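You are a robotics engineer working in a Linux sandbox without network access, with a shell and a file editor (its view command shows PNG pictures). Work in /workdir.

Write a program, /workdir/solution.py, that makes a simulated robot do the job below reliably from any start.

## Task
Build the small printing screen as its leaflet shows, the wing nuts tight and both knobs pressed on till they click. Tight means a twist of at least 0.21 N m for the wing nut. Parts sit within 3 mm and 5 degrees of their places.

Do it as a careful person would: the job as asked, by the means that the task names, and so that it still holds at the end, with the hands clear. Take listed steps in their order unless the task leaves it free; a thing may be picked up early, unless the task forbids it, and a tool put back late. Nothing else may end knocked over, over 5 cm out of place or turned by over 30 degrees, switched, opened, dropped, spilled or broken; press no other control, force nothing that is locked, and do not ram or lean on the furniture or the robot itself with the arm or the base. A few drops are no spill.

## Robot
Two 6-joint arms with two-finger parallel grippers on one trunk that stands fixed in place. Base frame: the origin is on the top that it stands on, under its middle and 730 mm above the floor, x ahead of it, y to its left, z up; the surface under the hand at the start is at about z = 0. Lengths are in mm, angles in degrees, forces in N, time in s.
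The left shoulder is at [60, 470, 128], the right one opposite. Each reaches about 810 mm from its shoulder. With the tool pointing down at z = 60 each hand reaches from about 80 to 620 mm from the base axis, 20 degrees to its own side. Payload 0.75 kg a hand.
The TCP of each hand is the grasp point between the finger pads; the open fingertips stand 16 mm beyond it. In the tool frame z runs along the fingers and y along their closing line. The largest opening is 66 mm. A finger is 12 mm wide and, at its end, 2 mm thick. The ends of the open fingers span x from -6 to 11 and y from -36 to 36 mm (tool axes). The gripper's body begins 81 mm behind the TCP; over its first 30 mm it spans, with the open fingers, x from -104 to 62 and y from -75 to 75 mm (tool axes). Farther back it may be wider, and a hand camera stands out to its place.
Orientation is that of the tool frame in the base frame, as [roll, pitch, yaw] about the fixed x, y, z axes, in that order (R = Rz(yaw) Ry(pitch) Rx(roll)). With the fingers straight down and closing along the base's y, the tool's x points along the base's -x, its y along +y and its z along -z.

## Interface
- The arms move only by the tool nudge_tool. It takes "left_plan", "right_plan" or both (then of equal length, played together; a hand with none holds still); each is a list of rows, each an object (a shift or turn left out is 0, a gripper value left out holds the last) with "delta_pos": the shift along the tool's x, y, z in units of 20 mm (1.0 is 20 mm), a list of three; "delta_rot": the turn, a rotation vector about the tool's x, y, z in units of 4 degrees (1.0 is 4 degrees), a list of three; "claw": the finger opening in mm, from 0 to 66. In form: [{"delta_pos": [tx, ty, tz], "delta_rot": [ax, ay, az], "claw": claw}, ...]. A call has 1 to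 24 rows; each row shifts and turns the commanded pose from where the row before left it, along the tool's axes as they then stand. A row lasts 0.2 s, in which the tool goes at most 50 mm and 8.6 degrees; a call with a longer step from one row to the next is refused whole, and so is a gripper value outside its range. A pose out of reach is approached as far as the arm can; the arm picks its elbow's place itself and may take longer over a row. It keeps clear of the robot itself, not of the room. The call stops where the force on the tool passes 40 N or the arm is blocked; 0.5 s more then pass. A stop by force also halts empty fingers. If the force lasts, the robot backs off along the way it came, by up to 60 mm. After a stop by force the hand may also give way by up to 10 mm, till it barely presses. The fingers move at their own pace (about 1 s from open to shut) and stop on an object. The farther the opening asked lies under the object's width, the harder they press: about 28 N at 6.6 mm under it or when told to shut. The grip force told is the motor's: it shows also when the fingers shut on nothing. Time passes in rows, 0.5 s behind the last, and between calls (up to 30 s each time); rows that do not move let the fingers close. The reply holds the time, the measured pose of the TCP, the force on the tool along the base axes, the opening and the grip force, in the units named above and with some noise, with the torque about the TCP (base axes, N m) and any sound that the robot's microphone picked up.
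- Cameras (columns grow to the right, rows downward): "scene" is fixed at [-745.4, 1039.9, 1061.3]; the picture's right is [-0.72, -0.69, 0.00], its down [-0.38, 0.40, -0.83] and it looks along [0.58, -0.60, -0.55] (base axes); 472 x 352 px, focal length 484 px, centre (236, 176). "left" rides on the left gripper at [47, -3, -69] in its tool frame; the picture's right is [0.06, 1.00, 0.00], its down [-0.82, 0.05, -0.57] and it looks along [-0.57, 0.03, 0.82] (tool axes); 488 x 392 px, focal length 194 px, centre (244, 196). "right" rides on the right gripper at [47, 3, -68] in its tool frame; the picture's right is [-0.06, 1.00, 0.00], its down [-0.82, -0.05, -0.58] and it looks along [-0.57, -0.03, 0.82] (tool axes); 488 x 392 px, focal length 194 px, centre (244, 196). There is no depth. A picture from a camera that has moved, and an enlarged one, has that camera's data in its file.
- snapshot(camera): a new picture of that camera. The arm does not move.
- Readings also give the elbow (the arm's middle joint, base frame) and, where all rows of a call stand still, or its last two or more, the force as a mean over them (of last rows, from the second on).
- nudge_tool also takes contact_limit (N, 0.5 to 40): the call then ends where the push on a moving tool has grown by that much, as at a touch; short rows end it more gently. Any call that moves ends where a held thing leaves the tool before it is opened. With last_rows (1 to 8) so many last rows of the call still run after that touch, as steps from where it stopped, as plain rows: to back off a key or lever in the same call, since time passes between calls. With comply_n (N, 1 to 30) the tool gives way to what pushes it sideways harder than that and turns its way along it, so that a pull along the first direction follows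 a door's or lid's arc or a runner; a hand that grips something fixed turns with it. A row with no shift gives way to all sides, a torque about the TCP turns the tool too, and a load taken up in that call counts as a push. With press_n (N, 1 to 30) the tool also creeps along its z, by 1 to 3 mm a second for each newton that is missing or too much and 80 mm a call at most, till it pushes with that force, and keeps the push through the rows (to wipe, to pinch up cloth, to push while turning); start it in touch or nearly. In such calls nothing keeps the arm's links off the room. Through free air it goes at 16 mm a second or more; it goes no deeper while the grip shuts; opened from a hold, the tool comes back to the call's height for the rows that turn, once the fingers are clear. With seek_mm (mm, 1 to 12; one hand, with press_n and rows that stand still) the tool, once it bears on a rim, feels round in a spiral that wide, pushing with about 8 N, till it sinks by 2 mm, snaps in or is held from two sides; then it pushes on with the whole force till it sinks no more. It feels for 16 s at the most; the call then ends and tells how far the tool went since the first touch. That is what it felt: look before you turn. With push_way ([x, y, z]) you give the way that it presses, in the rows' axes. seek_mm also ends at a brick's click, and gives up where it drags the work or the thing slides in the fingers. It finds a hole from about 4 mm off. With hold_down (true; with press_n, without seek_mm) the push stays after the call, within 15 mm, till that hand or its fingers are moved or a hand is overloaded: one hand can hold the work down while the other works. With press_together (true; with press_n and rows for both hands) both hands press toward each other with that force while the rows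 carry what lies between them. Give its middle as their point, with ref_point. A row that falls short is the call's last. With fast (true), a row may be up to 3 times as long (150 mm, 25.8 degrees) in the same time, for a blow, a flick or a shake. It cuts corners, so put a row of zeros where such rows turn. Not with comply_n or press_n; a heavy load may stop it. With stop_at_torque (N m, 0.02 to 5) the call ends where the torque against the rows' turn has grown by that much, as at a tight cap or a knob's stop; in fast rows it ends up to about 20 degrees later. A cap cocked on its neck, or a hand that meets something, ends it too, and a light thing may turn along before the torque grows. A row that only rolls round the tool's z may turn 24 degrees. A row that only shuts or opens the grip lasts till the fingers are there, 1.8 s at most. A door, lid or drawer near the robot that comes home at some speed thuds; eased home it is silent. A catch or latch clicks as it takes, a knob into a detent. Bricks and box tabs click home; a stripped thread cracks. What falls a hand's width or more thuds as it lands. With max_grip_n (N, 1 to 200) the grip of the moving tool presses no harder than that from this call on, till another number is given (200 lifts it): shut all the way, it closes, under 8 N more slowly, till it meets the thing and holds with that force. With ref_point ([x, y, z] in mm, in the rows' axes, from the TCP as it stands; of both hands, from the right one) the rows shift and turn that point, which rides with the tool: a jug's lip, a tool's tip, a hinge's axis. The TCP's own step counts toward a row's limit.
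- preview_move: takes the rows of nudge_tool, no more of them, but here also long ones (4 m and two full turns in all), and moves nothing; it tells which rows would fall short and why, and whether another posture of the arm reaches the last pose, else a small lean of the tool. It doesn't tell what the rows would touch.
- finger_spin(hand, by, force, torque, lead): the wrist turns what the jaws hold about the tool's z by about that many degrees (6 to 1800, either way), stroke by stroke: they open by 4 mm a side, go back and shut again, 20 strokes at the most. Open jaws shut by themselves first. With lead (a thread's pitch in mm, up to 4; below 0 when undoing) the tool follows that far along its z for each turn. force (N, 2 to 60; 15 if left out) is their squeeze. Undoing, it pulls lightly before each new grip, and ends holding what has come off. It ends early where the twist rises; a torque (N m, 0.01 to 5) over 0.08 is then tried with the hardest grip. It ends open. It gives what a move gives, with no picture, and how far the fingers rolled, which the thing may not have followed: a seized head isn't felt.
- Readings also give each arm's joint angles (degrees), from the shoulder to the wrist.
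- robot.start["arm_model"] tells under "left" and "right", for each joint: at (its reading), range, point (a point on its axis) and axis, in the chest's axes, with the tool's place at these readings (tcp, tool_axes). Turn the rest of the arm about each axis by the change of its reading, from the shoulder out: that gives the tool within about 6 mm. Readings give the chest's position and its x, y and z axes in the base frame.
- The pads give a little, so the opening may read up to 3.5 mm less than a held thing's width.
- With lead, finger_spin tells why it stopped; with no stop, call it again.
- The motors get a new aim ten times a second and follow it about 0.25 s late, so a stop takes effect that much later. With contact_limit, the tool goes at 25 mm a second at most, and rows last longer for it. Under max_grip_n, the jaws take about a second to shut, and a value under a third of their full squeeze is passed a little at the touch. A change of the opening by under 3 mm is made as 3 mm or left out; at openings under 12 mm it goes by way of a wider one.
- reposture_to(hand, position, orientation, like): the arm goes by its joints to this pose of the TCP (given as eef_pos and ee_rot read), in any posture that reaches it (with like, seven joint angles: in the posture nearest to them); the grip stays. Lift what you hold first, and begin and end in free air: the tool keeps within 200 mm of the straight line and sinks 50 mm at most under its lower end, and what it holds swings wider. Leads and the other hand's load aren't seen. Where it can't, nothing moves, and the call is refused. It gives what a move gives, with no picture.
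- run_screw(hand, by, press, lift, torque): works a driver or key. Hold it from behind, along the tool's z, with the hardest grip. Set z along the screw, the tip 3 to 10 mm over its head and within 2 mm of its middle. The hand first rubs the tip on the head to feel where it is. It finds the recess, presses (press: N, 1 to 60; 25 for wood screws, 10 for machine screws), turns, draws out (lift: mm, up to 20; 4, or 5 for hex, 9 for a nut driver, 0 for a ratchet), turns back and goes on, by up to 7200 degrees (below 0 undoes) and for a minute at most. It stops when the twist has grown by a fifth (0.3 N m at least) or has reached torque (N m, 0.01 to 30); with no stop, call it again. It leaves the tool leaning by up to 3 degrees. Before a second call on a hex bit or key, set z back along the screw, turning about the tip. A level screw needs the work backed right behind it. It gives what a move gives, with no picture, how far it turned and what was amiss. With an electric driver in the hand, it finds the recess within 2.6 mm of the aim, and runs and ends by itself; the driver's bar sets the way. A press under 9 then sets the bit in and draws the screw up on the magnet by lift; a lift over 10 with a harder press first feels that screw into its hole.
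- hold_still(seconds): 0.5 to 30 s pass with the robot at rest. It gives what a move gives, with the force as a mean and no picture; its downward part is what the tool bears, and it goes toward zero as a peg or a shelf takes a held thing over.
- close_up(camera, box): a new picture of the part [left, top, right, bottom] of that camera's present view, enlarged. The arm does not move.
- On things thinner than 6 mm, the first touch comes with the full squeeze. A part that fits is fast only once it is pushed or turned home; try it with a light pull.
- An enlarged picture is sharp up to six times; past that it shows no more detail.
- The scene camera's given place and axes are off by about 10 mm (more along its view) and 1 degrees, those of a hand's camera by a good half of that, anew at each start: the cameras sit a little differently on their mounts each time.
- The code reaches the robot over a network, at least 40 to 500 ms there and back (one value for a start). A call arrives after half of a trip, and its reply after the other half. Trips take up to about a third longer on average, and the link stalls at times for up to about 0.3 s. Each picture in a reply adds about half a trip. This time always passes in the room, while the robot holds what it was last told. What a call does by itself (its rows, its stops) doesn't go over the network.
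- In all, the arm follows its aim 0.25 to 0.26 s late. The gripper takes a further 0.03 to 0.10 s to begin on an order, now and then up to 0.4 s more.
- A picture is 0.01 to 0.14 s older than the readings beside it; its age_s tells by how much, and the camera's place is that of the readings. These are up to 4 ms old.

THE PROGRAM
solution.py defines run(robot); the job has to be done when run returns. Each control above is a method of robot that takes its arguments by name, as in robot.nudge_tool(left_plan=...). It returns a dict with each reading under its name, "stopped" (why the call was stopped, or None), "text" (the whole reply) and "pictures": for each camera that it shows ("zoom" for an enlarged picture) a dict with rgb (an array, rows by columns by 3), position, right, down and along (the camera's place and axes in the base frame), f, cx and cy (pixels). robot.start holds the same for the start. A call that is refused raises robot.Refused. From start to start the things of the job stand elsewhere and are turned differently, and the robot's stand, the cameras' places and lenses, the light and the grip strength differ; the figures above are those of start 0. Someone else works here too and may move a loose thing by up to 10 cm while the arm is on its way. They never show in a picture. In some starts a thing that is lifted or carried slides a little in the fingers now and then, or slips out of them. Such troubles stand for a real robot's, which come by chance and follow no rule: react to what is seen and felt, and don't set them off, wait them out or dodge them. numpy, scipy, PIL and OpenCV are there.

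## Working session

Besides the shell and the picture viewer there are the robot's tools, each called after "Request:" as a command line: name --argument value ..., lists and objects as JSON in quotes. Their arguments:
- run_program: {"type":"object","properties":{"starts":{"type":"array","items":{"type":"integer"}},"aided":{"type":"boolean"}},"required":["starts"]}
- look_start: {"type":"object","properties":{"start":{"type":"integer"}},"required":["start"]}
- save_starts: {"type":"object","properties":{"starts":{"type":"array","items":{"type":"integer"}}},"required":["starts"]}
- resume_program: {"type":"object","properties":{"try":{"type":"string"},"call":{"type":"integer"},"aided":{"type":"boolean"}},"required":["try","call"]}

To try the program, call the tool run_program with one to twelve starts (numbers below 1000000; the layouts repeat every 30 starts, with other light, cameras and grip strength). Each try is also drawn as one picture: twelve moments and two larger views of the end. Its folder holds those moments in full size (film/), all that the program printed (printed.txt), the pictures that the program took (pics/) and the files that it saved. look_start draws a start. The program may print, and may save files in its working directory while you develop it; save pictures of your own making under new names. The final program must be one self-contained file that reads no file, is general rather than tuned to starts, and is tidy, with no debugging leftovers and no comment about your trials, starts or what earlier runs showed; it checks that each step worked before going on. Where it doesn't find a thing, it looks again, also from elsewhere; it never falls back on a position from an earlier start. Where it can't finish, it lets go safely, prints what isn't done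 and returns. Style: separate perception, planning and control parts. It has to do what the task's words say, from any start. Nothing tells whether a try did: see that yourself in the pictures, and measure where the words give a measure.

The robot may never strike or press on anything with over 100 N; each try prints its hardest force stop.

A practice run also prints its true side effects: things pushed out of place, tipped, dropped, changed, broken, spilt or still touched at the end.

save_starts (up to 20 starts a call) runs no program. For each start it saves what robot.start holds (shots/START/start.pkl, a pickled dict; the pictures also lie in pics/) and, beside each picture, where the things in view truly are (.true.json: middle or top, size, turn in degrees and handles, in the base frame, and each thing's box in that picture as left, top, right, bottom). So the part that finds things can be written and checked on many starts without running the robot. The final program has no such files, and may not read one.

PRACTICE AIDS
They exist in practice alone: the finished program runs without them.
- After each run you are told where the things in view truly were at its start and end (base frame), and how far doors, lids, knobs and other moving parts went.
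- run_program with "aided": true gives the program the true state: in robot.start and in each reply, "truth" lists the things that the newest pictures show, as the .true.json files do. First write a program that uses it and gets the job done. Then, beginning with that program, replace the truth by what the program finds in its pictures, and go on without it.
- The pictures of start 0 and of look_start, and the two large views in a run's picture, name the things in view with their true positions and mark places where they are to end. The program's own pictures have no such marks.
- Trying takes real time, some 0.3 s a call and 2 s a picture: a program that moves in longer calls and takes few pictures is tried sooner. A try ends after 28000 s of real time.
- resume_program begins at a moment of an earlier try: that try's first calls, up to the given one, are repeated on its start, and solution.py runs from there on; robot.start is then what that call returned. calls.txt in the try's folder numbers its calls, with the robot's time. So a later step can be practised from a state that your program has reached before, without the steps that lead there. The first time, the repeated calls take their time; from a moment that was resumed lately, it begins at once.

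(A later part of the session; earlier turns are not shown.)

View /workdir/pics/m.png

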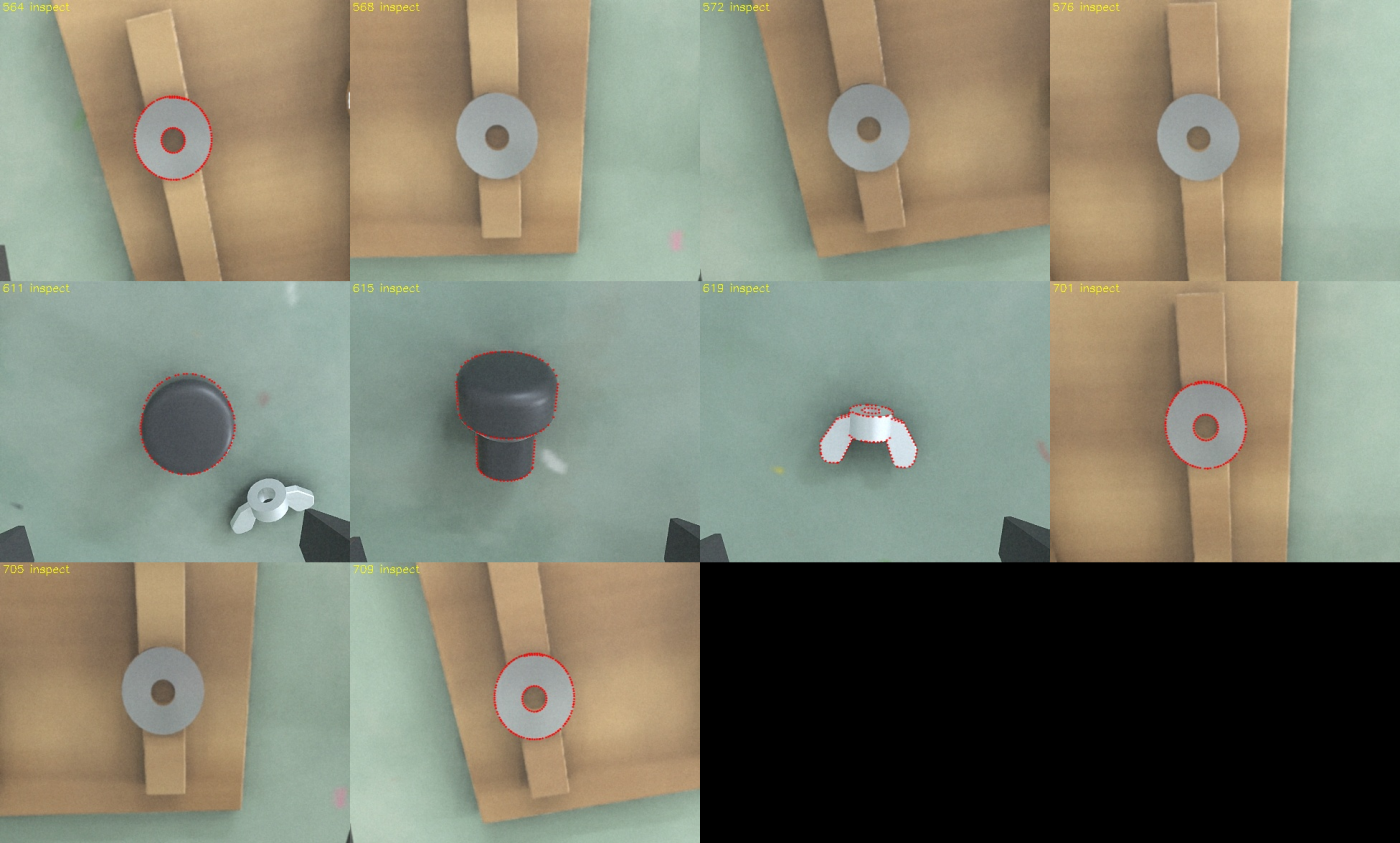

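```bash
cd /workdir; cat dev/layouts.py | head -20; cat > dev/t14.py <<'EOF'
from world import *
np.set_printoptions(precision=0,suppress=True,linewidth=200)
for n in range(30):
    sc,room=world(n)
    far=[(p.kind.name[:4],p.middle[:2].round().tolist(),round(radius_of('right',p.middle))) for p in sc.parts if p.middle[1]<-490 or min(radius_of(s,p.middle) for s in SHOULDER)>600 or min(radius_of(s,p.middle) for s in SHOULDER)<200]
    if far: print(n,room.wall,far)
EOF
python3 dev/t14.py; grep -h "^# survey" runs/04[145]*/replies.txt | grep -o "wall [-0-9.]*" | sort | uniq -c | sort -k3 | tr '\n' ' '
```

```text
import sys; sys.path.insert(0,'/workdir/dev')
from dv import *
def layout(n):
    T={}
    for f in glob.glob(f'/workdir/shots/{n}/pics/*.true.json'):
        d=json.load(open(f))
        for t in (d if isinstance(d,list) else d['things']):
            if 'centre' in t and 'size' in t: T[t['name'],tuple(t['centre'])]=t
    return list(T.values())
COL={'stencil panel':(200,120,0),'long frame bar':(0,140,220),'short frame bar':(0,200,120),'washer':(90,90,90),'wing nut':(0,0,255),'lifting knob':(0,0,0),'washer rest':(30,60,130)}
def plan_view(things,k=.25,extra=()):
    im=np.full((int(800*k),int(1400*k),3),255,np.uint8)
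    P=lambda x,y:(int((700-y)*k),int((750-x)*k))
    for s,sg in (('left',-1),('right',1)):
        c=SHOULDER[s]; pts=[P(*(c+rot_z(sg*a)@(r,0,0))[:2]) for r,A in ((545,range(-40,76,5)),(200,range(75,-41,-5))) for a in A]
        cv2.polylines(im,[np.array(pts)],True,(200,200,200),1)
    for t in things:
        T=flat_pose(*t['centre'][:2],t.get('yaw',0)); pts=apply(T,flat(rectangle(t['size'][0]/2,t['size'][1]/2),0))
        a=np.array([P(*p[:2]) for p in pts]); c=COL.get(t['name'],(160,160,160))
        cv2.fillPoly(im,[a],c) if t['size'][1]<40 else cv2.polylines(im,[a],True,c,1)
1 -582.0 [('shor', [468.0, 25.0], 641)]
5 -582.0 [('wash', [231.0, 442.0], 928), ('wash', [229.0, 382.0], 869)]
8 -592.0 [('knob', [449.0, -551.0], 397), ('wing', [254.0, -427.0], 199)]
9 -582.0 [('knob', [266.0, -522.0], 212), ('wing', [172.0, -363.0], 155), ('wing', [155.0, -310.0], 186)]
10 -628.0 [('knob', [492.0, -498.0], 433), ('knob', [309.0, -518.0], 254), ('wing', [163.0, -592.0], 160), ('wing', [384.0, -530.0], 330)]
11 -582.0 [('knob', [512.0, 57.0], 694)]
12 -582.0 [('wash', [215.0, 422.0], 905), ('wash', [214.0, 362.0], 846), ('wing', [230.0, -400.0], 184)]
13 -582.0 [('wash', [226.0, 460.0], 945), ('wash', [209.0, 402.0], 885), ('knob', [160.0, -353.0], 154)]
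14 -582.0 [('shor', [537.0, -94.0], 607), ('wing', [131.0, -301.0], 183), ('wing', [487.0, -525.0], 431)]
15 -582.0 [('shor', [636.0, -236.0], 622)]
17 -650.0 [('long', [483.0, 14.0], 643), ('knob', [235.0, -466.0], 175), ('knob', [182.0, -610.0], 186), ('wing', [301.0, -494.0], 242)]
18 -582.0 [('knob', [151.0, -341.0], 158)]
19 -582.0 [('knob', [510.0, -54.0], 613)]
21 -582.0 [('knob', [217.0, -413.0], 167)]
23 -582.0 [('wing', [459.0, -541.0], 405), ('wing', [173.0, -397.0], 135)]
24 -582.0 [('shor', [496.0, -22.0], 625), ('knob', [428.0, -540.0], 375), ('wing', [209.0, -445.0], 151)]
25 -728.0 [('shor', [252.0, -666.0], 274), ('knob', [400.0, -612.0], 368), ('wing', [322.0, -523.0], 267), ('wing', [190.0, -412.0], 142), ('wing', [484.0, -631.0], 454)]
26 -582.0 [('wing', [133.0, -351.0], 140)]
28 -592.0 [('knob', [301.0, -526.0], 247), ('wing', [117.0, -330.0], 151), ('wing', [442.0, -552.0], 391)]
29 -582.0 [('shor', [458.0, 16.0], 628)]
      2 wall -576.0      13 wall -580.0      21 wall -582.0      14 wall -584.0      25 wall -586.0       8 wall -588.0 
```

```bash
cd /workdir; python3 - <<'EOF'
import sys; sys.path.insert(0,'/workdir/dev')
from ed import *
method('e_stock.py','small_part_at','''
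def edge_directions(picture, scale):
    """The edges of a shrunk picture as complex numbers of the doubled angle, up to 1 long for clear edges."""
    small = cv2.resize(260 * picture.light ** 0.22, None, fx=scale, fy=scale, interpolation=cv2.INTER_AREA)
    across, down = (cv2.Sobel(small, -1, *order) / 4 for order in ((1, 0), (0, 1)))
    field = ((down - 1j * across) ** 2).sum(2)
    return gaussian_filter(field / (np.abs(field) + (1.5 * picture.faint) ** 2), 1.0)


def located(picture, model, starts, reach, blockers=()):
    """Slides each start's edges over a close-up, up to `reach` each way, and fits the few that match best."""
    pixel, placed = 0.6, []
    scale, r = norm(picture.camera[:3, 3] - starts[0][:3, 3]) / picture.f / pixel, int(reach / pixel)
    field, near = np.pad(edge_directions(picture, scale), r + 1), 1 - 0.1 * (np.mgrid[-1:1:2j * r + 1j, -1:1:2j * r + 1j] ** 2).sum(0)
    for T in starts:
        X, along, weight = edge_samples(picture, model, T, blockers, 70)
        if len(X) > 15:
            uv = picture.project(apply(T, X))
            pattern = weight * (unit(picture.project(apply(T, X + 0.05 * along)) - uv) @ (1, -1j)) ** 2
            windows = (field[row:row + 2 * r + 1, column:column + 2 * r + 1] for column, row in (scale * uv).astype(int) + 1)
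            score = near * sum(map(np.multiply, pattern, windows)).real / (weight.sum() + 5)
            slide = (np.array(np.unravel_index(score.argmax(), score.shape))[::-1] - r) / scale
            origin, moved_to = picture.on_plane(uv.mean(0) + np.array([(0, 0), slide]), apply(T, X)[:, 2].mean())
            placed.append((score.max(), shift(*moved_to - origin) @ T))
    placed.sort(key=lambda pair: -pair[0])
    fits = [fit_model([picture], model, T, (5, 5, 15, 4, 4, 3), (2.5, 1.5, 1, 0.6, 0.4), None, blockers) for _, T in placed[:4]]
    return max(fits, key=lambda fit: fit.quality * min(1.0, fit.count / 60), default=Fit(starts[0]))


def small_part_at(picture, p, floors, likely, blockers=()):
    """The small part that a close-up shows near p on one of these floors, or None; the likely kind is tried first."""
    fits, sight = [], picture.project(p)
    for kind in sorted(SMALL_PARTS, key=lambda kind: kind is not likely):
        starts = []
        for floor, stance in itertools.product(floors, kind.stances):
            place = picture.on_plane(sight, floor + apply(stance, kind.middle)[2])
            period = 360 if abs(stance[2, 2]) < 0.99 else 180 if kind is NUT else 1
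            starts += [flat_pose(*place[:2], yaw, floor) @ stance for yaw in range(0, period, 18)]
        fits.append((located(picture, kind.model, starts, 14, blockers), kind))
        if fits[0][0].quality > 0.75:
            break
    note('fits', *[f'{kind.name} {fit.quality:.2f}' for fit, kind in fits])
    fit, kind = max(fits, key=lambda found: found[0].quality + 0.05 * (found[1] is likely))
    return Part(kind, fit.pose) if fit.quality > 0.55 else None
''')
sub('a_geometry.py','from scipy.ndimage import map_coordinates','from scipy.ndimage import gaussian_filter')
sub('b_parts.py','STUD_TOP - FRAME_TOP, topple=45)','STUD_TOP - FRAME_TOP, [rot_x(25), rot_x(50)], 45)')
sub('b_parts.py','[rot_x(90), rot_x(180)], 27)','\n           [rot_x(90), rot_x(119), rot_x(90) @ rot_z(23), rot_x(90) @ rot_z(-23), rot_x(180)], 27)')
sub('b_parts.py','STUD_TOP - WASHER_TOP, \n','STUD_TOP - WASHER_TOP,\n')
sub('b_parts.py','[rot_x(90), rot_x(180)], 15)','[rot_x(77), rot_x(180)], 15)')
EOF
grep -n "map_coordinates" src/*.py; python3 dev/build.py lib; cat > dev/t15.py <<'EOF'
from rp import *
import subprocess,re,sys,time
S=sol; np.set_printoptions(precision=1,suppress=True,linewidth=200)
K={k.name:k for k in S.SMALL_PARTS}
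for run in sys.argv[1:]:
    lines=subprocess.run(['dev/n.sh',run,'0','99999','300'],capture_output=True,text=True).stdout.split('\n')
    out=[]
    for i,l in enumerate(lines):
        if ' inspect ' in l:
            n=int(l.split()[0])+1; kind=K[re.search(r'(left|right) (.*?) \[',l).group(2)]; p=np.array(re.search(r'\[(.*?)\]',l).group(1).split(),float)
            P=pic(run,n); notes=[]; S.note=lambda *a:notes.append(a); t=time.time()
            f=S.small_part_at(P,p,(17,7) if p[2]>17.5 else (0,),kind); old=lines[i-1].split('fits')[1].split()
            out.append(f"{n} {[o for o in old if o[0]=='0'][0]}>{notes[0][1][-4:]} {f and f.kind.name[:2]} {f and round(S.tilt_of(f.pose))} z{f and round(f.kind.model.lowest(f.pose),1)} {time.time()-t:.1f}s")
    print(run,' | '.join(out))
EOF
python3 dev/t15.py 045_start3 045_start0 045_start2
```

```text
045_start3 564 0.90>0.90 wa 1 z16.3 0.1s | 568 0.07>0.90 wa 24 z13.0 0.1s | 572 0.10>0.86 wa 20 z13.2 0.1s | 576 0.05>0.87 wa 1 z16.3 0.1s | 611 0.89>0.90 kn 1 z-0.8 0.1s | 615 0.92>0.93 kn 76 z0.1 0.1s | 619 0.91>0.91 wi 90 z0.9 0.2s | 701 0.88>0.87 wa 1 z16.6 0.1s | 705 0.07>0.87 wa 19 z13.0 0.2s | 709 0.89>0.85 wa 19 z12.5 0.1s | 763 0.62>0.59 wa 20 z-3.8 0.3s | 803 0.93>0.95 kn 76 z0.3 0.1s | 807 0.92>0.93 kn 2 z-1.1 0.1s | 811 0.89>0.92 wi 90 z0.9 0.2s | 815 0.91>0.91 wi 90 z0.6 0.2s | 819 0.32>0.91 wi 119 z1.3 0.2s
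045_start0 445 0.87>0.88 wa 0 z16.2 0.1s | 449 0.87>0.89 wa 24 z11.6 0.1s | 453 0.90>0.90 wa 1 z16.3 0.2s | 457 0.90>0.90 wa 1 z15.8 0.1s | 770 0.86>0.89 wa 24 z11.5 0.1s | 774 0.87>0.87 wa 1 z15.6 0.1s | 862 0.91>0.90 wi 90 z0.4 0.2s | 866 0.83>0.82 wi 90 z0.8 0.2s | 870 0.82>0.82 wi 89 z-1.6 0.2s | 874 0.85>0.84 wi 90 z0.4 0.2s | 900 0.89>0.89 wi 1 z0.6 0.2s | 1012 0.69>0.88 wi 119 z0.5 0.2s | 1016 0.81>0.78 wi 90 z1.0 0.2s | 1020 0.84>0.84 wi 89 z-1.2 0.2s | 1024 0.86>0.86 wi 90 z0.6 0.2s
045_start2 547 0.85>0.86 wa 1 z16.8 0.1s | 551 0.89>0.89 wa 1 z16.6 0.1s | 555 0.88>0.88 wa 1 z16.5 0.1s | 559 0.84>0.89 wa 24 z13.3 0.2s | 852 0.88>0.88 wa 1 z16.4 0.1s | 856 0.89>0.90 wa 1 z16.7 0.1s | 921 0.86>0.86 wi 89 z-0.6 0.2s | 925 0.82>0.81 wi 89 z0.6 0.2s | 929 0.82>0.82 wi 89 z-1.3 0.2s | 933 0.94>0.94 wi 90 z0.2 0.2s | 961 0.93>0.55 None None zNone 0.4s | 1273 0.84>0.84 wi 89 z-0.9 0.2s | 1277 0.84>0.84 wi 89 z-0.8 0.2s | 1281 0.94>0.94 wi 90 z0.2 0.2s | 1308 0.84>0.91 wi 91 z-0.2 0.2s
```

```bash
cd /workdir; python3 - <<'EOF'
import sys; sys.path.insert(0,'/workdir/dev')
from ed import *
method('e_stock.py','small_part_at','''
def small_part_at(picture, p, floors, likely, blockers=()):
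    """The small part that a close-up shows near p on one of these floors, or None.

    The likely kind is favoured, and so is the upright stance: a flat washer also looks like a tilted one.
    """
    fits, sight = [], picture.project(p)
    for kind in sorted(SMALL_PARTS, key=lambda kind: kind is not likely):
        for stances, favour in ((kind.stances[:1], 0.1), (kind.stances[1:], 0)):
            starts = []
            for floor, stance in itertools.product(floors, stances):
                place = picture.on_plane(sight, floor + apply(stance, kind.middle)[2])
                period = 360 if abs(stance[2, 2]) < 0.99 else 180 if kind is NUT else 1
                starts += [flat_pose(*place[:2], yaw, floor) @ stance for yaw in range(0, period, 18)]
            fit = located(picture, kind.model, starts, 14, blockers)
            fits.append((fit.quality + favour + 0.05 * (kind is likely), fit.quality, Part(kind, fit.pose)))
        if max(quality for _, quality, _ in fits) > 0.75:
            break
    note('fits', *[f'{part.kind.name} {quality:.2f}' for _, quality, part in fits])
    return max((found for found in fits if found[1] > 0.5), key=lambda found: found[0], default=[None])[-1]
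''')
EOF
sed -i 's/notes\[0\]\[1\]\[-4:\]/max(x[-4:] for x in notes[0][1:])/' dev/t15.py; python3 dev/build.py lib; python3 dev/t15.py 045_start3 045_start2 045_start5 045_start1| sed 's/ 0\.[0-9]s//g'; python3 dev/ks.py 045_start2 961 961; cp pics/m.png pics/a.png;  python3 dev/ks.py 045_start3 763 763; python3 -c "
import cv2,numpy as np
cv2.imwrite('/workdir/pics/m.png',np.hstack([cv2.imread('/workdir/pics/a.png'),cv2.imread('/workdir/pics/m.png')]))"
```

```text
045_start3 564 0.90>0.92 wa 3 z14.8 | 568 0.07>0.91 wa 2 z15.4 | 572 0.10>0.93 wa 5 z14.8 | 576 0.05>0.88 wa 1 z15.6 | 611 0.89>0.90 kn 1 z-0.8 | 615 0.92>0.93 kn 76 z0.3 | 619 0.91>0.91 wi 90 z0.9 | 701 0.88>0.91 wa 2 z16.0 | 705 0.07>0.92 wa 2 z15.6 | 709 0.89>0.90 wa 2 z15.3 | 763 0.62>0.62 wa 1 z-0.4 | 803 0.93>0.95 kn 76 z0.3 | 807 0.92>0.93 kn 2 z-1.1 | 811 0.89>0.92 wi 90 z0.9 | 815 0.91>0.91 wi 90 z0.6 | 819 0.32>0.91 wi 119 z1.3
045_start2 547 0.85>0.87 wa 2 z15.9 | 551 0.89>0.90 wa 2 z15.8 | 555 0.88>0.89 wa 3 z15.4 | 559 0.84>0.91 wa 2 z15.9 | 852 0.88>0.89 wa 2 z15.4 | 856 0.89>0.91 wa 2 z15.8 | 921 0.86>0.85 wi 89 z-0.6 | 925 0.82>0.81 wi 89 z0.6 | 929 0.82>0.82 wi 89 z-1.1 | 933 0.94>0.94 wi 90 z0.2 | 961 0.93>0.61 wi 6 z2.2 | 1273 0.84>0.84 wi 89 z-0.9 | 1277 0.84>0.83 wi 89 z-0.8 | 1281 0.94>0.94 wi 90 z0.2 | 1308 0.84>0.91 wi 91 z-0.2
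045_start5 414 0.84>0.86 wa 4 z14.0 | 418 0.83>0.85 wa 3 z14.9 | 423 0.84>0.86 wa 3 z14.9 | 427 0.86>0.88 wa 0 z17.0 | 543 0.84>0.86 wa 4 z14.5 | 547 0.84>0.85 wa 3 z14.5 | 551 0.86>0.88 wa 0 z16.7
045_start1 471 0.09>0.97 wa 3 z15.2 | 475 0.94>0.95 wa 3 z15.0 | 479 0.93>0.94 wa 3 z15.5 | 483 0.91>0.91 wa 2 z15.4 | 761 0.94>0.95 wa 2 z15.6 | 765 0.93>0.95 wa 2 z15.5 | 769 0.15>0.93 wa 4 z15.2
1
1
```

View /workdir/pics/m.png

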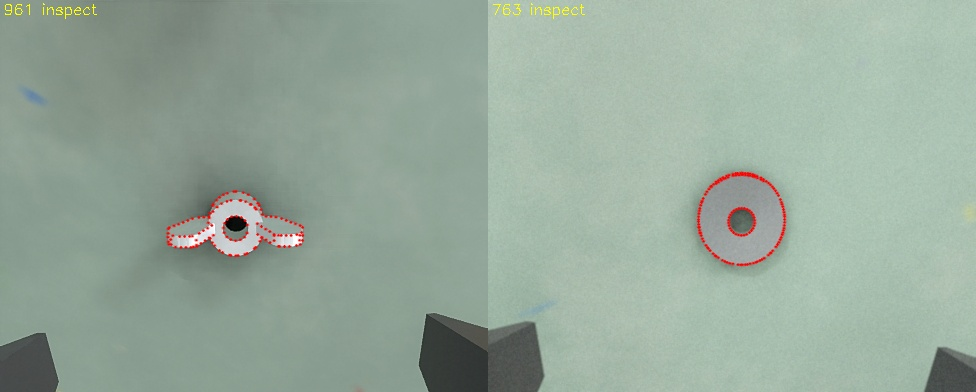

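```bash
cd /workdir; python3 - <<'EOF'
import sys; sys.path.insert(0,'/workdir/dev')
from ed import *
sub('e_stock.py','def located(picture, model, starts, reach, blockers=()):','def located(picture, model, starts, reach, tilt, blockers=()):')
sub('e_stock.py','''    fits = [fit_model([picture], model, T, (5, 5, 15, 4, 4, 3), (2.5, 1.5, 1, 0.6, 0.4), None, blockers) for _, T in placed[:4]]
''','''    fits = [fit_model([picture], model, T, (tilt, tilt, 15, 4, 4, 3), (first, 1.5, 1.5, 0.8, 0.4), None, blockers)
            for _, T in placed[:3] for first in (4, 2)]
''')
sub('e_stock.py','''for stances, favour in ((kind.stances[:1], 0.1), (kind.stances[1:], 0)):''','''for stances, tilt, favour in ((kind.stances[:1], 1.2, 0.1), (kind.stances[1:], 5, 0)):''')
sub('e_stock.py','located(picture, kind.model, starts, 14, blockers)','located(picture, kind.model, starts, 14, tilt, blockers)')
EOF
python3 dev/build.py lib; python3 dev/t15.py 045_start3 045_start2 045_start5 | sed 's/ 0\.[0-9]s//g'
```

```text
045_start3 564 0.90>0.91 wa 1 z16.0 | 568 0.07>0.90 wa 1 z16.3 | 572 0.10>0.91 wa 0 z16.1 | 576 0.05>0.91 wa 0 z16.1 | 611 0.89>0.89 kn 0 z-0.7 | 615 0.92>0.94 kn 76 z0.3 | 619 0.91>0.91 wi 90 z0.9 | 701 0.88>0.89 wa 1 z16.5 | 705 0.07>0.92 wa 0 z16.1 | 709 0.89>0.90 wa 1 z16.2 | 763 0.62>0.62 wa 0 z-0.4 | 803 0.93>0.95 kn 76 z0.3 | 807 0.92>0.90 kn 1 z-0.8 | 811 0.89>0.92 wi 90 z0.9 | 815 0.91>0.91 wi 90 z0.6 | 819 0.32>0.91 wi 119 z1.3
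045_start2 547 0.85>0.86 wa 1 z16.8 | 551 0.89>0.89 wa 1 z16.6 | 555 0.88>0.89 wa 1 z16.4 | 559 0.84>0.90 wa 1 z16.5 | 852 0.88>0.88 wa 1 z16.4 | 856 0.89>0.90 wa 1 z16.8 | 921 0.86>0.86 wi 89 z-0.8 | 925 0.82>0.82 wi 89 z0.6 | 929 0.82>0.83 wi 89 z-1.1 | 933 0.94>0.94 wi 90 z0.1 | 961 0.93>0.93 wi 0 z0.3 | 1273 0.84>0.84 wi 89 z-0.9 | 1277 0.84>0.83 wi 89 z-0.9 | 1281 0.94>0.94 wi 90 z0.2 | 1308 0.84>0.91 wi 91 z-0.2
045_start5 414 0.84>0.84 wa 1 z16.2 | 418 0.83>0.84 wa 1 z16.4 | 423 0.84>0.86 wa 0 z17.1 | 427 0.86>0.87 wa 0 z17.1 | 543 0.84>0.87 wa 1 z16.3 | 547 0.84>0.85 wa 1 z16.3 | 551 0.86>0.87 wa 0 z16.9
```

```bash
cd /workdir; wc -l src/*.py; cat src/a_geometry.py src/b_models.py src/b_parts.py
```

```text
   174 src/a_geometry.py
   196 src/b_models.py
   154 src/b_parts.py
   148 src/c_edges.py
   118 src/d_calibration.py
    48 src/e_detect.py
   130 src/e_map.py
   154 src/e_stock.py
   136 src/f_paths.py
   137 src/g_grips.py
   302 src/g_plan.py
   240 src/h_arm.py
   507 src/i_skills.py
   235 src/j_job.py
  2679 total
"""Builds the small printing screen: bars, washers, wing nuts and knobs go on the stencil panel.

Parts of this file, in order: geometry, part models, perception, planning, control, the job.
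Lengths are in mm, angles in degrees, poses are 4x4 matrices in the base frame.
"""
import copy
import functools
import itertools

import cv2
import numpy as np
from scipy.ndimage import gaussian_filter
from scipy.optimize import least_squares
from scipy.spatial import ConvexHull
from scipy.spatial.transform import Rotation

# ======================================================================================
# Geometry and arm kinematics
# ======================================================================================


def rot_x(a):
    c, s = np.cos(np.radians(a)), np.sin(np.radians(a))
    return np.array([[1, 0, 0], [0, c, -s], [0, s, c]])


def rot_y(a):
    c, s = np.cos(np.radians(a)), np.sin(np.radians(a))
    return np.array([[c, 0, s], [0, 1, 0], [-s, 0, c]])


def rot_z(a):
    c, s = np.cos(np.radians(a)), np.sin(np.radians(a))
    return np.array([[c, -s, 0], [s, c, 0], [0, 0, 1]])


def rot_of(vector):
    return Rotation.from_rotvec(np.array(vector, float), degrees=True).as_matrix()


def vector_of(R):
    return Rotation.from_matrix(R).as_rotvec(degrees=True)


def pose(R=None, p=(0, 0, 0)):
    T = np.eye(4)
    if R is not None:
        T[:3, :3] = R
    T[:3, 3] = p
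    return T


def shift(x=0.0, y=0.0, z=0.0):
    return pose(None, (x, y, z))


def flat_pose(x, y, yaw, z=0.0):
    return pose(rot_z(yaw), (x, y, z))


def twist(v):
    """The pose of a rotation vector and a shift."""
    return pose(rot_of(v[:3]), v[3:6])


def inverse(T):
    return pose(T[:3, :3].T, -T[:3, :3].T @ T[:3, 3])


def apply(T, X):
    return np.asarray(X, float) @ T[:3, :3].T + T[:3, 3]


def blend(A, B, t):
    R = A[:3, :3] @ rot_of(t * vector_of(A[:3, :3].T @ B[:3, :3]))
    return pose(R, A[:3, 3] + t * (B[:3, 3] - A[:3, 3]))


def pose_error(goal, T):
    """The shift and the turn (base axes) that lead from T to the goal."""
    return np.r_[goal[:3, 3] - T[:3, 3], vector_of(goal[:3, :3] @ T[:3, :3].T)]


def heading(v):
    return float(np.degrees(np.arctan2(v[1], v[0])))


def yaw_of(T):
    return heading(T[:3, 0])


def levelled(T, z=None):
    return flat_pose(T[0, 3], T[1, 3], yaw_of(T), T[2, 3] if z is None else z)


def tilt_of(T):
    return float(np.degrees(np.arccos(np.clip(T[2, 2], -1, 1))))


def wrap(a, period=360.0):
    return (a + period / 2) % period - period / 2


def norm(v):
    return float(np.linalg.norm(v))


def unit(v):
    return v / (np.linalg.norm(v, axis=-1, keepdims=True) + 1e-12)


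def tool_pose(p, yaw, lean=0.0):
    """Fingers down, camera looking toward `yaw`; a positive lean lowers the camera's side."""
    return pose(rot_z(yaw) @ rot_y(180.0 - lean), p)


SHOULDER = {"left": np.array([60.0, 470.0, 128.0]), "right": np.array([60.0, -470.0, 128.0])}
UPPER_ARM, ELBOW_OFFSET, FOREARM, HAND = 305.85, 11.227, 300.0, 199.8
JOINT_LOW = np.array([-170.0, -98.0, 24.0, -170.0, 12.0, -171.0])
JOINT_HIGH = np.array([170.0, 66.0, 170.0, 170.0, 122.0, 171.0])
JOINT_SIGN = {"left": np.array([-1, 1, 1, -1, 1, -1]), "right": np.ones(6)}


def chain(side, q):
    """The tool's pose, and a point and the axis of each joint."""
    base = rot_z(q[0])
    shoulder = SHOULDER[side]
    elbow = shoulder + base @ rot_y(q[1] + ELBOW_OFFSET)[:, 2] * UPPER_ARM
    fore = base @ rot_y(q[1] + q[2])
    wrist = elbow + fore[:, 2] * FOREARM
    bent = fore @ rot_z(q[3]) @ rot_y(q[4])
    points = np.array([shoulder, shoulder, elbow, wrist, wrist, wrist])
    axes = np.array([base[:, 2], base[:, 1], base[:, 1], fore[:, 2], bent[:, 1], bent[:, 2]])
    return pose(bent @ rot_z(q[5]), wrist + bent[:, 2] * HAND), points, axes


def forward(side, q):
    return chain(side, q)[0]


def solve_joints(side, T):
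    """The elbow-up joint angles for a tool pose, or None beyond the arm's length."""
    w = T[:3, 3] - T[:3, 2] * HAND - SHOULDER[side]
    cosine = (w @ w - UPPER_ARM ** 2 - FOREARM ** 2) / (2 * UPPER_ARM * FOREARM)
    if abs(cosine) > 1:
        return None
    bend = np.arccos(cosine)
    upper = np.arctan2(np.hypot(w[0], w[1]), w[2]) - np.arctan2(
        FOREARM * np.sin(bend), UPPER_ARM + FOREARM * cosine)
    q = [heading(w), np.degrees(upper) - ELBOW_OFFSET, np.degrees(bend) + ELBOW_OFFSET]
    M = (rot_z(q[0]) @ rot_y(q[1] + q[2])).T @ T[:3, :3]
    return np.array(q + [heading(M[:, 2]), tilt_of(M), heading((-M[2, 0], M[2, 1]))])


def within_limits(q, margin=0.0):
    return q is not None and bool(np.all(q > JOINT_LOW + margin) and np.all(q < JOINT_HIGH - margin))


def jacobian(side, q):
    """Shift (mm) and turn (degrees) of the tool for each degree of each joint."""
    T, points, axes = chain(side, q)
    return np.vstack([np.radians(np.cross(axes, T[:3, 3] - points)).T, axes.T])


def gravity_load(side, q):
    """About the torque (N m) that the arm's weight puts on each joint."""
    T, points, axes = chain(side, q)
    masses = ((0.3 * points[1] + 0.7 * points[2], 0.8, 2), ((points[2] + points[3]) / 2, 0.85, 3),
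              (points[3] + 85 * T[:3, 2], 0.8, 6))
    load = np.zeros(6)
    for centre, mass, joints in masses:
        arm = centre - points[:joints]
        load[:joints] += 9.81e-3 * mass * (arm[:, 0] * axes[:joints, 1] - arm[:, 1] * axes[:joints, 0])
    return load
# ======================================================================================
# Part models: convex pieces and drawn lines, to be matched with edges in the pictures
# ======================================================================================


class Solid:
    """A convex hull whose edges are rounded by adding a ball to it."""

    def __init__(self, points, rounding=0.0, crease=1.0, weight=1.0):
        points = np.asarray(points, float)
        hull = ConvexHull(points)
        normals = hull.equations[:, :3]
        self.planes = np.unique(np.round(hull.equations, 5), axis=0) - [0, 0, 0, rounding]
        self.edges = []
        for face, neighbours in enumerate(hull.neighbors):
            for corner, other in enumerate(neighbours):
                flatness = normals[face] @ normals[other]
                if other > face and flatness < 0.99999:
                    a, b = points[np.delete(hull.simplices[face], corner)]
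                    self.edges.append((a, b, normals[face], normals[other], rounding,
                                       weight, weight * crease * (flatness < 0.85)))

    def hides(self, eye, X, margin):
        """Which of the points lie behind or in this solid, grown by the margin."""
        at_eye = self.planes[:, :3] @ eye + self.planes[:, 3] - margin
        rate = (X - eye) @ self.planes[:, :3].T
        t = -at_eye / np.where(np.abs(rate) < 1e-9, 1e-9, rate)
        enter = np.where(rate < 0, t, 0).max(1)
        return enter < np.where(rate >= 0, t, 1).min(1)

    def faces_touched(self, X):
        depth = X @ self.planes[:, :3].T + self.planes[:, 3]
        return (depth.max(1) < 0.05) * (depth > -1.2).sum(1)


class Line:
    """An outline on a face, such as a hole or a print."""

    planes = None

    def __init__(self, points, normal=(0, 0, 1), weight=1.0, closed=True):
        normal = unit(np.array(normal, float))
        ends = np.roll(points, -1, 0) if closed else points[1:]
        self.edges = [(a, b, normal, normal, 0.0, weight, weight) for a, b in zip(points, ends)]


def moved(piece, T):
    """A copy of a solid or a line at another pose."""
    other, R = copy.copy(piece), T[:3, :3]
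    other.edges = [(apply(T, a), apply(T, b), R @ n1, R @ n2, *rest) for a, b, n1, n2, *rest in piece.edges]
    if piece.planes is not None:
        other.planes = piece.planes @ inverse(T)
    return other


class Model:
    def __init__(self, pieces):
        self.pieces = pieces
        self.solids = [(k, piece) for k, piece in enumerate(pieces) if piece.planes is not None]
        rows = []
        for k, piece in enumerate(pieces):
            for a, b, *rest in piece.edges:
                cuts = np.linspace(a, b, int(norm(b - a) / 6) + 2)
                rows += [(p, q, *rest, k) for p, q in zip(cuts, cuts[1:])]
        (self.a, self.b, self.n1, self.n2, self.rounding, self.outline_weight, self.crease_weight,
         self.owner) = (np.array(column) for column in zip(*rows))

    def lowest(self, T):
        return float((apply(T, self.a)[:, 2] - self.rounding).min())

    def hides(self, eye, X, margin):
        hidden = np.zeros(len(X), bool)
        for _, solid in self.solids:
            hidden |= solid.hides(eye, X, margin)
        return hidden

    def edges_seen_from(self, eye):
        """Ends, weights and pieces of the outlines and creases that face the eye."""
        ray = eye - (self.a + self.b) / 2
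        front1 = (self.n1 * ray).sum(1) + self.rounding > 0
        front2 = (self.n2 * ray).sum(1) + self.rounding > 0
        outline = front1 != front2
        slant = np.minimum((self.n1 * unit(ray)).sum(1), (self.n2 * unit(ray)).sum(1))
        weight = np.where(outline, self.outline_weight, self.crease_weight * (slant > 0.12))
        out = unit(self.n1 + self.n2)
        across = unit(np.cross(self.b - self.a, ray))
        across *= np.sign((across * out).sum(1, keepdims=True))
        bulge = np.where(outline[:, None], across, out) * self.rounding[:, None]
        keep = weight > 0
        return (self.a + bulge)[keep], (self.b + bulge)[keep], weight[keep], self.owner[keep]

    def self_hidden(self, eye, X, owner):
        hidden = np.zeros(len(X), bool)
        for k, solid in self.solids:
            other = owner != k
            drawn = np.array([piece.planes is None for piece in self.pieces])[owner]
            hidden |= other & solid.hides(eye, X, -0.1)
            hidden |= other & ~drawn & (solid.faces_touched(X) == 1)
        return hidden


def circle(radius, z, x=0.0, y=0.0, sides=32):
    a = np.radians(np.arange(sides) * 360 / sides)
    return np.c_[x + radius * np.cos(a), y + radius * np.sin(a), np.full(sides, z)]


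def turned(profile, x=0.0, y=0.0, sides=32, **style):
    """A body of revolution from (radius, height) pairs."""
    return Solid(np.vstack([circle(r, z, x, y, sides) for r, z in profile]), **style)


def box(half_x, half_y, low, high, rounding=0.0, x=0.0, y=0.0, **style):
    r = rounding
    corners = itertools.product((x + r - half_x, x + half_x - r), (y + r - half_y, y + half_y - r),
                                (low + r, high - r))
    return Solid(list(corners), rounding, **style)


def flat(points, z):
    return np.c_[np.array(points, float), np.full(len(points), z)]


def rectangle(half_x, half_y):
    return np.array([(half_x, half_y), (-half_x, half_y), (-half_x, -half_y), (half_x, -half_y)], float)


STUDS = rectangle(116, 86)
PANEL_TOP, PRINT_TOP, STUD_TOP = 2.0, 1.2, 30.2
BAR_HEIGHT, PEG_HEIGHT, WASHER_HEIGHT = 20.0, 12.0, 2.5
LEAVES = [[(3.3, -42.2), (30.3, -37.1), (43.5, -17.7), (19.2, -21.5)],
          [(3.3, -19.2), (25.8, -14.3), (36.9, 5.1), (16.2, 1.2)],
          [(3.4, 3.5), (21.2, 8.4), (30.3, 27.9), (13.3, 24.2)],
          [(3.3, 26.2), (16.5, 31.2), (23.6, 50.7), (10.5, 47.0)]]
NUT_WING = [(5.1, 1.3), (10.8, 3), (16.5, 11.3), (16.3, 15), (15.4, 17.1), (13.7, 18), (10.5, 17.9), (9.3, 17.2), (5, 7.5)]
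WING_TIPS = np.array([(16.5, 0, 13), (-16.5, 0, 13)])


def stud(x=0.0, y=0.0, base=0.0):
    """A stud, with heights counted from `base` above the table."""
    shank = turned([(3, PANEL_TOP - base), (3, STUD_TOP - 1.7 - base), (2, STUD_TOP - base)], x, y, 24, crease=0)
    return [shank, Line(circle(2, STUD_TOP - base, x, y, 24), weight=2)]


def peg(foot):
    return turned([(4, foot), (4, foot + PEG_HEIGHT - 1), (3, foot + PEG_HEIGHT)], sides=24, crease=0.3)


def panel_model():
    leaves = [Line(flat(np.array(leaf) * (mirror, 1), PRINT_TOP)) for leaf in LEAVES for mirror in (1, -1)]
    outlines = [Line(flat(rectangle(130, 100), PANEL_TOP), weight=0.4), Line(flat(rectangle(102, 72), PANEL_TOP - 0.1))]
    return Model(outlines + leaves + [piece for x, y in STUDS for piece in stud(x, y)])


def bar_model(half, low, *extras):
    """A bar whose lapped ends keep the ten millimetres above `low`; the shoulders' edges hardly show."""
    body = box(half - 28.9, 14, 0, BAR_HEIGHT, 0.5, crease=0.4)
    body.edges = [edge for edge in body.edges if edge[0][1] == edge[1][1]]
    pieces = [body, *extras]
    for way in (1, -1):
        pieces += [box(14.45, 14, low, low + 10, 0.5, way * (half - 14.45), crease=0.4),
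                   Line(circle(3.8, low + 10, way * (half - 14)), weight=3),
                   Line(circle(3.8, low, way * (half - 14)), (0, 0, -1), 3)]
    return Model(pieces)


def washer_model():
    return Model([turned([(11, 0), (11, WASHER_HEIGHT)], sides=48, crease=0.6), Line(circle(3.35, WASHER_HEIGHT))])


def nut_model():
    wings = [Solid([(mirror * x, y, z) for x, z in NUT_WING for y in (-1.3, 1.3)], crease=0.2) for mirror in (1, -1)]
    return Model([turned([(7, 0), (7, 8)], crease=0.5), Line(circle(3.1, 0), (0, 0, -1), 0.5),
                  Line(circle(3.1, 8), weight=0.5)] + wings)


def knob_model():
    return Model([turned([(8.9, 0), (8.9, 17.2)], crease=0), turned([(10.7, 19.5), (10.7, 26.7)], rounding=3.3, crease=0)])


PANEL = panel_model()
FINGERTIP, PAD_MIDDLE = 15.5, 3.5
FINGER_OUTLINE = np.array([(12.95, 12.7, -8), (8.43, 1.56, 16.05), (8.61, -0.06, 15.46),
                           (-1.23, -0.15, 15.25), (-9.65, 2.23, -8)])
FINGER = Model([Solid([(8.5, 1.6, 16), (8.6, 0, 15.5), (-1.2, -0.1, 15.3), (-1.2, 1.6, 16),
                       (22.5, 36, -58), (22.5, 7, -58), (-28, 7.3, -58), (-28, 36, -58)]),
                Solid([(x, y, z) for x, z in ((20, -33), (29, -46), (33, -60), (33, -75), (-28, -75), (-28, -58))
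                       for y in (7, 36)])])


def finger_outlines(gap):
    return Model([Line((FINGER_OUTLINE + (0, gap / 2, 0)) * (1, side, 1), (1, 0, -1), closed=False)
                  for side in (1, -1)])


def finger_blockers(tool, gap):
    return [(FINGER, tool @ np.diag([1.0, side, 1, 1]) @ shift(y=gap / 2), 0.7) for side in (1, -1)]
# ======================================================================================
# The kinds of parts, their places on the panel, and what is known about the table
# ======================================================================================


class Kind:
    """A kind of part.

    Its seats are poses on the panel. The pins that it goes on are given in a seat's frame, and `drop`
    is the height over the seat at which it meets their tips. Besides upright it can rest in the given
    stances, and it rights itself when it is let go with a tilt of up to `topple`.
    """

    def __init__(self, name, model, size, seats, pins, drop, stances=(), topple=0):
        self.name, self.model, self.seats = name, model, seats
        self.pins, self.drop, self.topple = Model(pins), drop, topple
        self.size = np.array(size, float)
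        self.middle = np.array([0, 0, size[2] / 2])
        self.corners = np.array(list(itertools.product((-0.5, 0.5), (-0.5, 0.5), (0, 1)))) * self.size
        self.stances = [self.resting(R) for R in (np.eye(3), *stances)]

    def resting(self, R):
        """The pose with this orientation that has its middle over the origin and touches the height 0."""
        return pose(R, (*-(R @ self.middle)[:2], -self.model.lowest(pose(R))))


FRAME_TOP = PANEL_TOP + BAR_HEIGHT
WASHER_TOP = FRAME_TOP + WASHER_HEIGHT
LONG_BAR = Kind("long bar", bar_model(130, 0), (260, 28, 20), [shift(0, y, PANEL_TOP) for y in (86, -86)],
                stud(116, 0, PANEL_TOP) + stud(-116, 0, PANEL_TOP), STUD_TOP - PANEL_TOP,
                [rot_x(90), rot_x(-90), rot_x(180)], 45)
SHORT_BAR = Kind("short bar", bar_model(100, 10, peg(BAR_HEIGHT)), (200, 28, 32),
                 [flat_pose(x, 0, 90, PANEL_TOP) for x in (116, -116)],
                 stud(86, 0, PANEL_TOP) + stud(-86, 0, PANEL_TOP), STUD_TOP - PANEL_TOP - 10, [rot_x(90), rot_x(-90)], 45)
WASHER = Kind("washer", washer_model(), (22, 22, WASHER_HEIGHT), [shift(x, y, FRAME_TOP) for x, y in STUDS],
              stud(base=FRAME_TOP), STUD_TOP - FRAME_TOP, [rot_x(25), rot_x(50)], 45)
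NUT = Kind("wing nut", nut_model(), (33, 14, 18), [shift(x, y, WASHER_TOP) for x, y in STUDS],
           stud(base=WASHER_TOP), STUD_TOP - WASHER_TOP,
           [rot_x(90), rot_x(119), rot_x(90) @ rot_z(23), rot_x(90) @ rot_z(-23), rot_x(180)], 27)
KNOB = Kind("knob", knob_model(), (28, 28, 30), [shift(x, 0, FRAME_TOP) for x in (116, -116)],
            [peg(0)], PEG_HEIGHT, [rot_x(77), rot_x(180)], 15)
BARS, SMALL_PARTS = (LONG_BAR, SHORT_BAR), (WASHER, NUT, KNOB)
LEAFLET_ORDER = BARS + SMALL_PARTS
RAIL_TOP = 17.0


class Part:
    """One part: loose, or on a seat of the panel, and there perhaps made fast."""

    def __init__(self, kind, T, seen=True):
        self.kind, self.pose, self.seen_closely = kind, T, seen
        self.seat, self.fast = None, False

    @property
    def middle(self):
        return apply(self.pose, self.kind.middle)

    @property
    def upright(self):
        return tilt_of(self.pose) < 20

    def blocks(self):
        """Upright boxes round the part: each the pose of its foot, half length, half width and top."""
        T, corners = self.pose, self.kind.corners
        foot = flat_pose(*self.middle[:2], yaw_of(T) if abs(T[2, 0]) < 0.9 else 0)
        boxes = []
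        if self.kind is SHORT_BAR:
            corners = np.minimum(corners, (np.inf, np.inf, BAR_HEIGHT))
            tip = apply(T, (0, 0, BAR_HEIGHT + PEG_HEIGHT - 4))
            boxes.append((shift(*tip[:2]), 5, 5, tip[2] + 4))
        corners = apply(inverse(foot) @ T, corners)
        if not self.seen_closely:
            return [(foot, 17, 17, corners[:, 2].max())]
        low, high = corners.min(0), corners.max(0)
        return [(foot @ shift(*(low + high)[:2] / 2), *(high - low)[:2] / 2, high[2])] + boxes

    def outline(self):
        """Points on the table round the part's edge."""
        foot, half_x, half_y, _ = self.blocks()[0]
        along = np.linspace(-half_x, half_x, int(half_x / 8) + 2)
        return apply(foot, [(x, y, 0) for x in along for y in (-half_y, half_y)])


def gap_to_blocks(X, blocks):
    """How far the points stay beside or above the boxes."""
    if not len(blocks) or not len(X):
        return np.inf
    feet, half_x, half_y, top = (np.array(column) for column in zip(*blocks))
    Y = (X[None, :, :2] - feet[:, None, :2, 3]) @ feet[:, :2, :2]
    beside = np.abs(Y) - np.c_[half_x, half_y][:, None]
    beside = np.linalg.norm(np.maximum(beside, 0), axis=2) + np.minimum(beside.max(2), 0)
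    return float(np.maximum(beside, X[:, 2] - top[:, None]).min())


def panel_block(T):
    return T, 130, 100, PANEL_TOP


class Scene:
    """The panel, the parts, the washers' rest, and a map of the distance to all other things on the table."""

    def __init__(self):
        self.panel, self.rest, self.elbow_room = None, None, None
        self.parts = []

    def move_panel(self, T):
        for part in self.mounted():
            part.pose = T @ inverse(self.panel) @ part.pose
        self.panel = T

    def seat_pose(self, kind, seat):
        return self.panel @ kind.seats[seat]

    def loose(self, kind=None):
        return [part for part in self.parts if part.seat is None and kind in (None, part.kind)]

    def mounted(self, kind=None):
        return [part for part in self.parts if part.seat is not None and kind in (None, part.kind)]

    def open_seats(self, kind):
        taken = [part.seat for part in self.mounted(kind)]
        return [seat for seat in range(len(kind.seats)) if seat not in taken]

    def unfinished_seats(self, kind):
        finished = [part.seat for part in self.mounted(kind) if part.fast]
        return [seat for seat in range(len(kind.seats)) if seat not in finished]

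    def blocks(self, without=()):
        blocks = [(self.panel @ shift(x, y), 3, 3, STUD_TOP) for x, y in STUDS]
        return blocks + [block for part in self.parts if part not in without for block in part.blocks()]

    def blockers(self, without=(), margin=0.5):
        return [(part.kind.model, part.pose, margin) for part in self.parts if part not in without and part.seen_closely]

    def before(self, part):
        """The things that may hide a part: the studs, and the parts that it does not rest on."""
        foot = part.kind.model.lowest(part.pose)
        below = [other for other in self.parts if other.blocks()[0][3] < foot + 4]
        return [(PANEL, self.panel, 0.3)] + self.blockers([part] + below)

    def assembly(self):
        """The model of the panel with its bars and washers, and those parts."""
        parts = [part for part in self.mounted() if part.kind in (*BARS, WASHER)]
        pieces = [moved(piece, part.kind.seats[part.seat]) for part in parts for piece in part.kind.model.pieces]
        return Model(PANEL.pieces + pieces), parts

    def floor_under(self, p, without=()):
        """The height of whatever lies under a point."""
        floors = [panel_block(self.panel)]
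        floors += [part.blocks()[0] for part in self.parts if part.kind in BARS and part not in without]
        if self.rest is not None:
            floors.append((self.rest, 75, 55, RAIL_TOP))
        point = np.array([[p[0], p[1], -1e3]])
        return max([0.0] + [floor[3] for floor in floors if gap_to_blocks(point, [floor]) <= 0])
```

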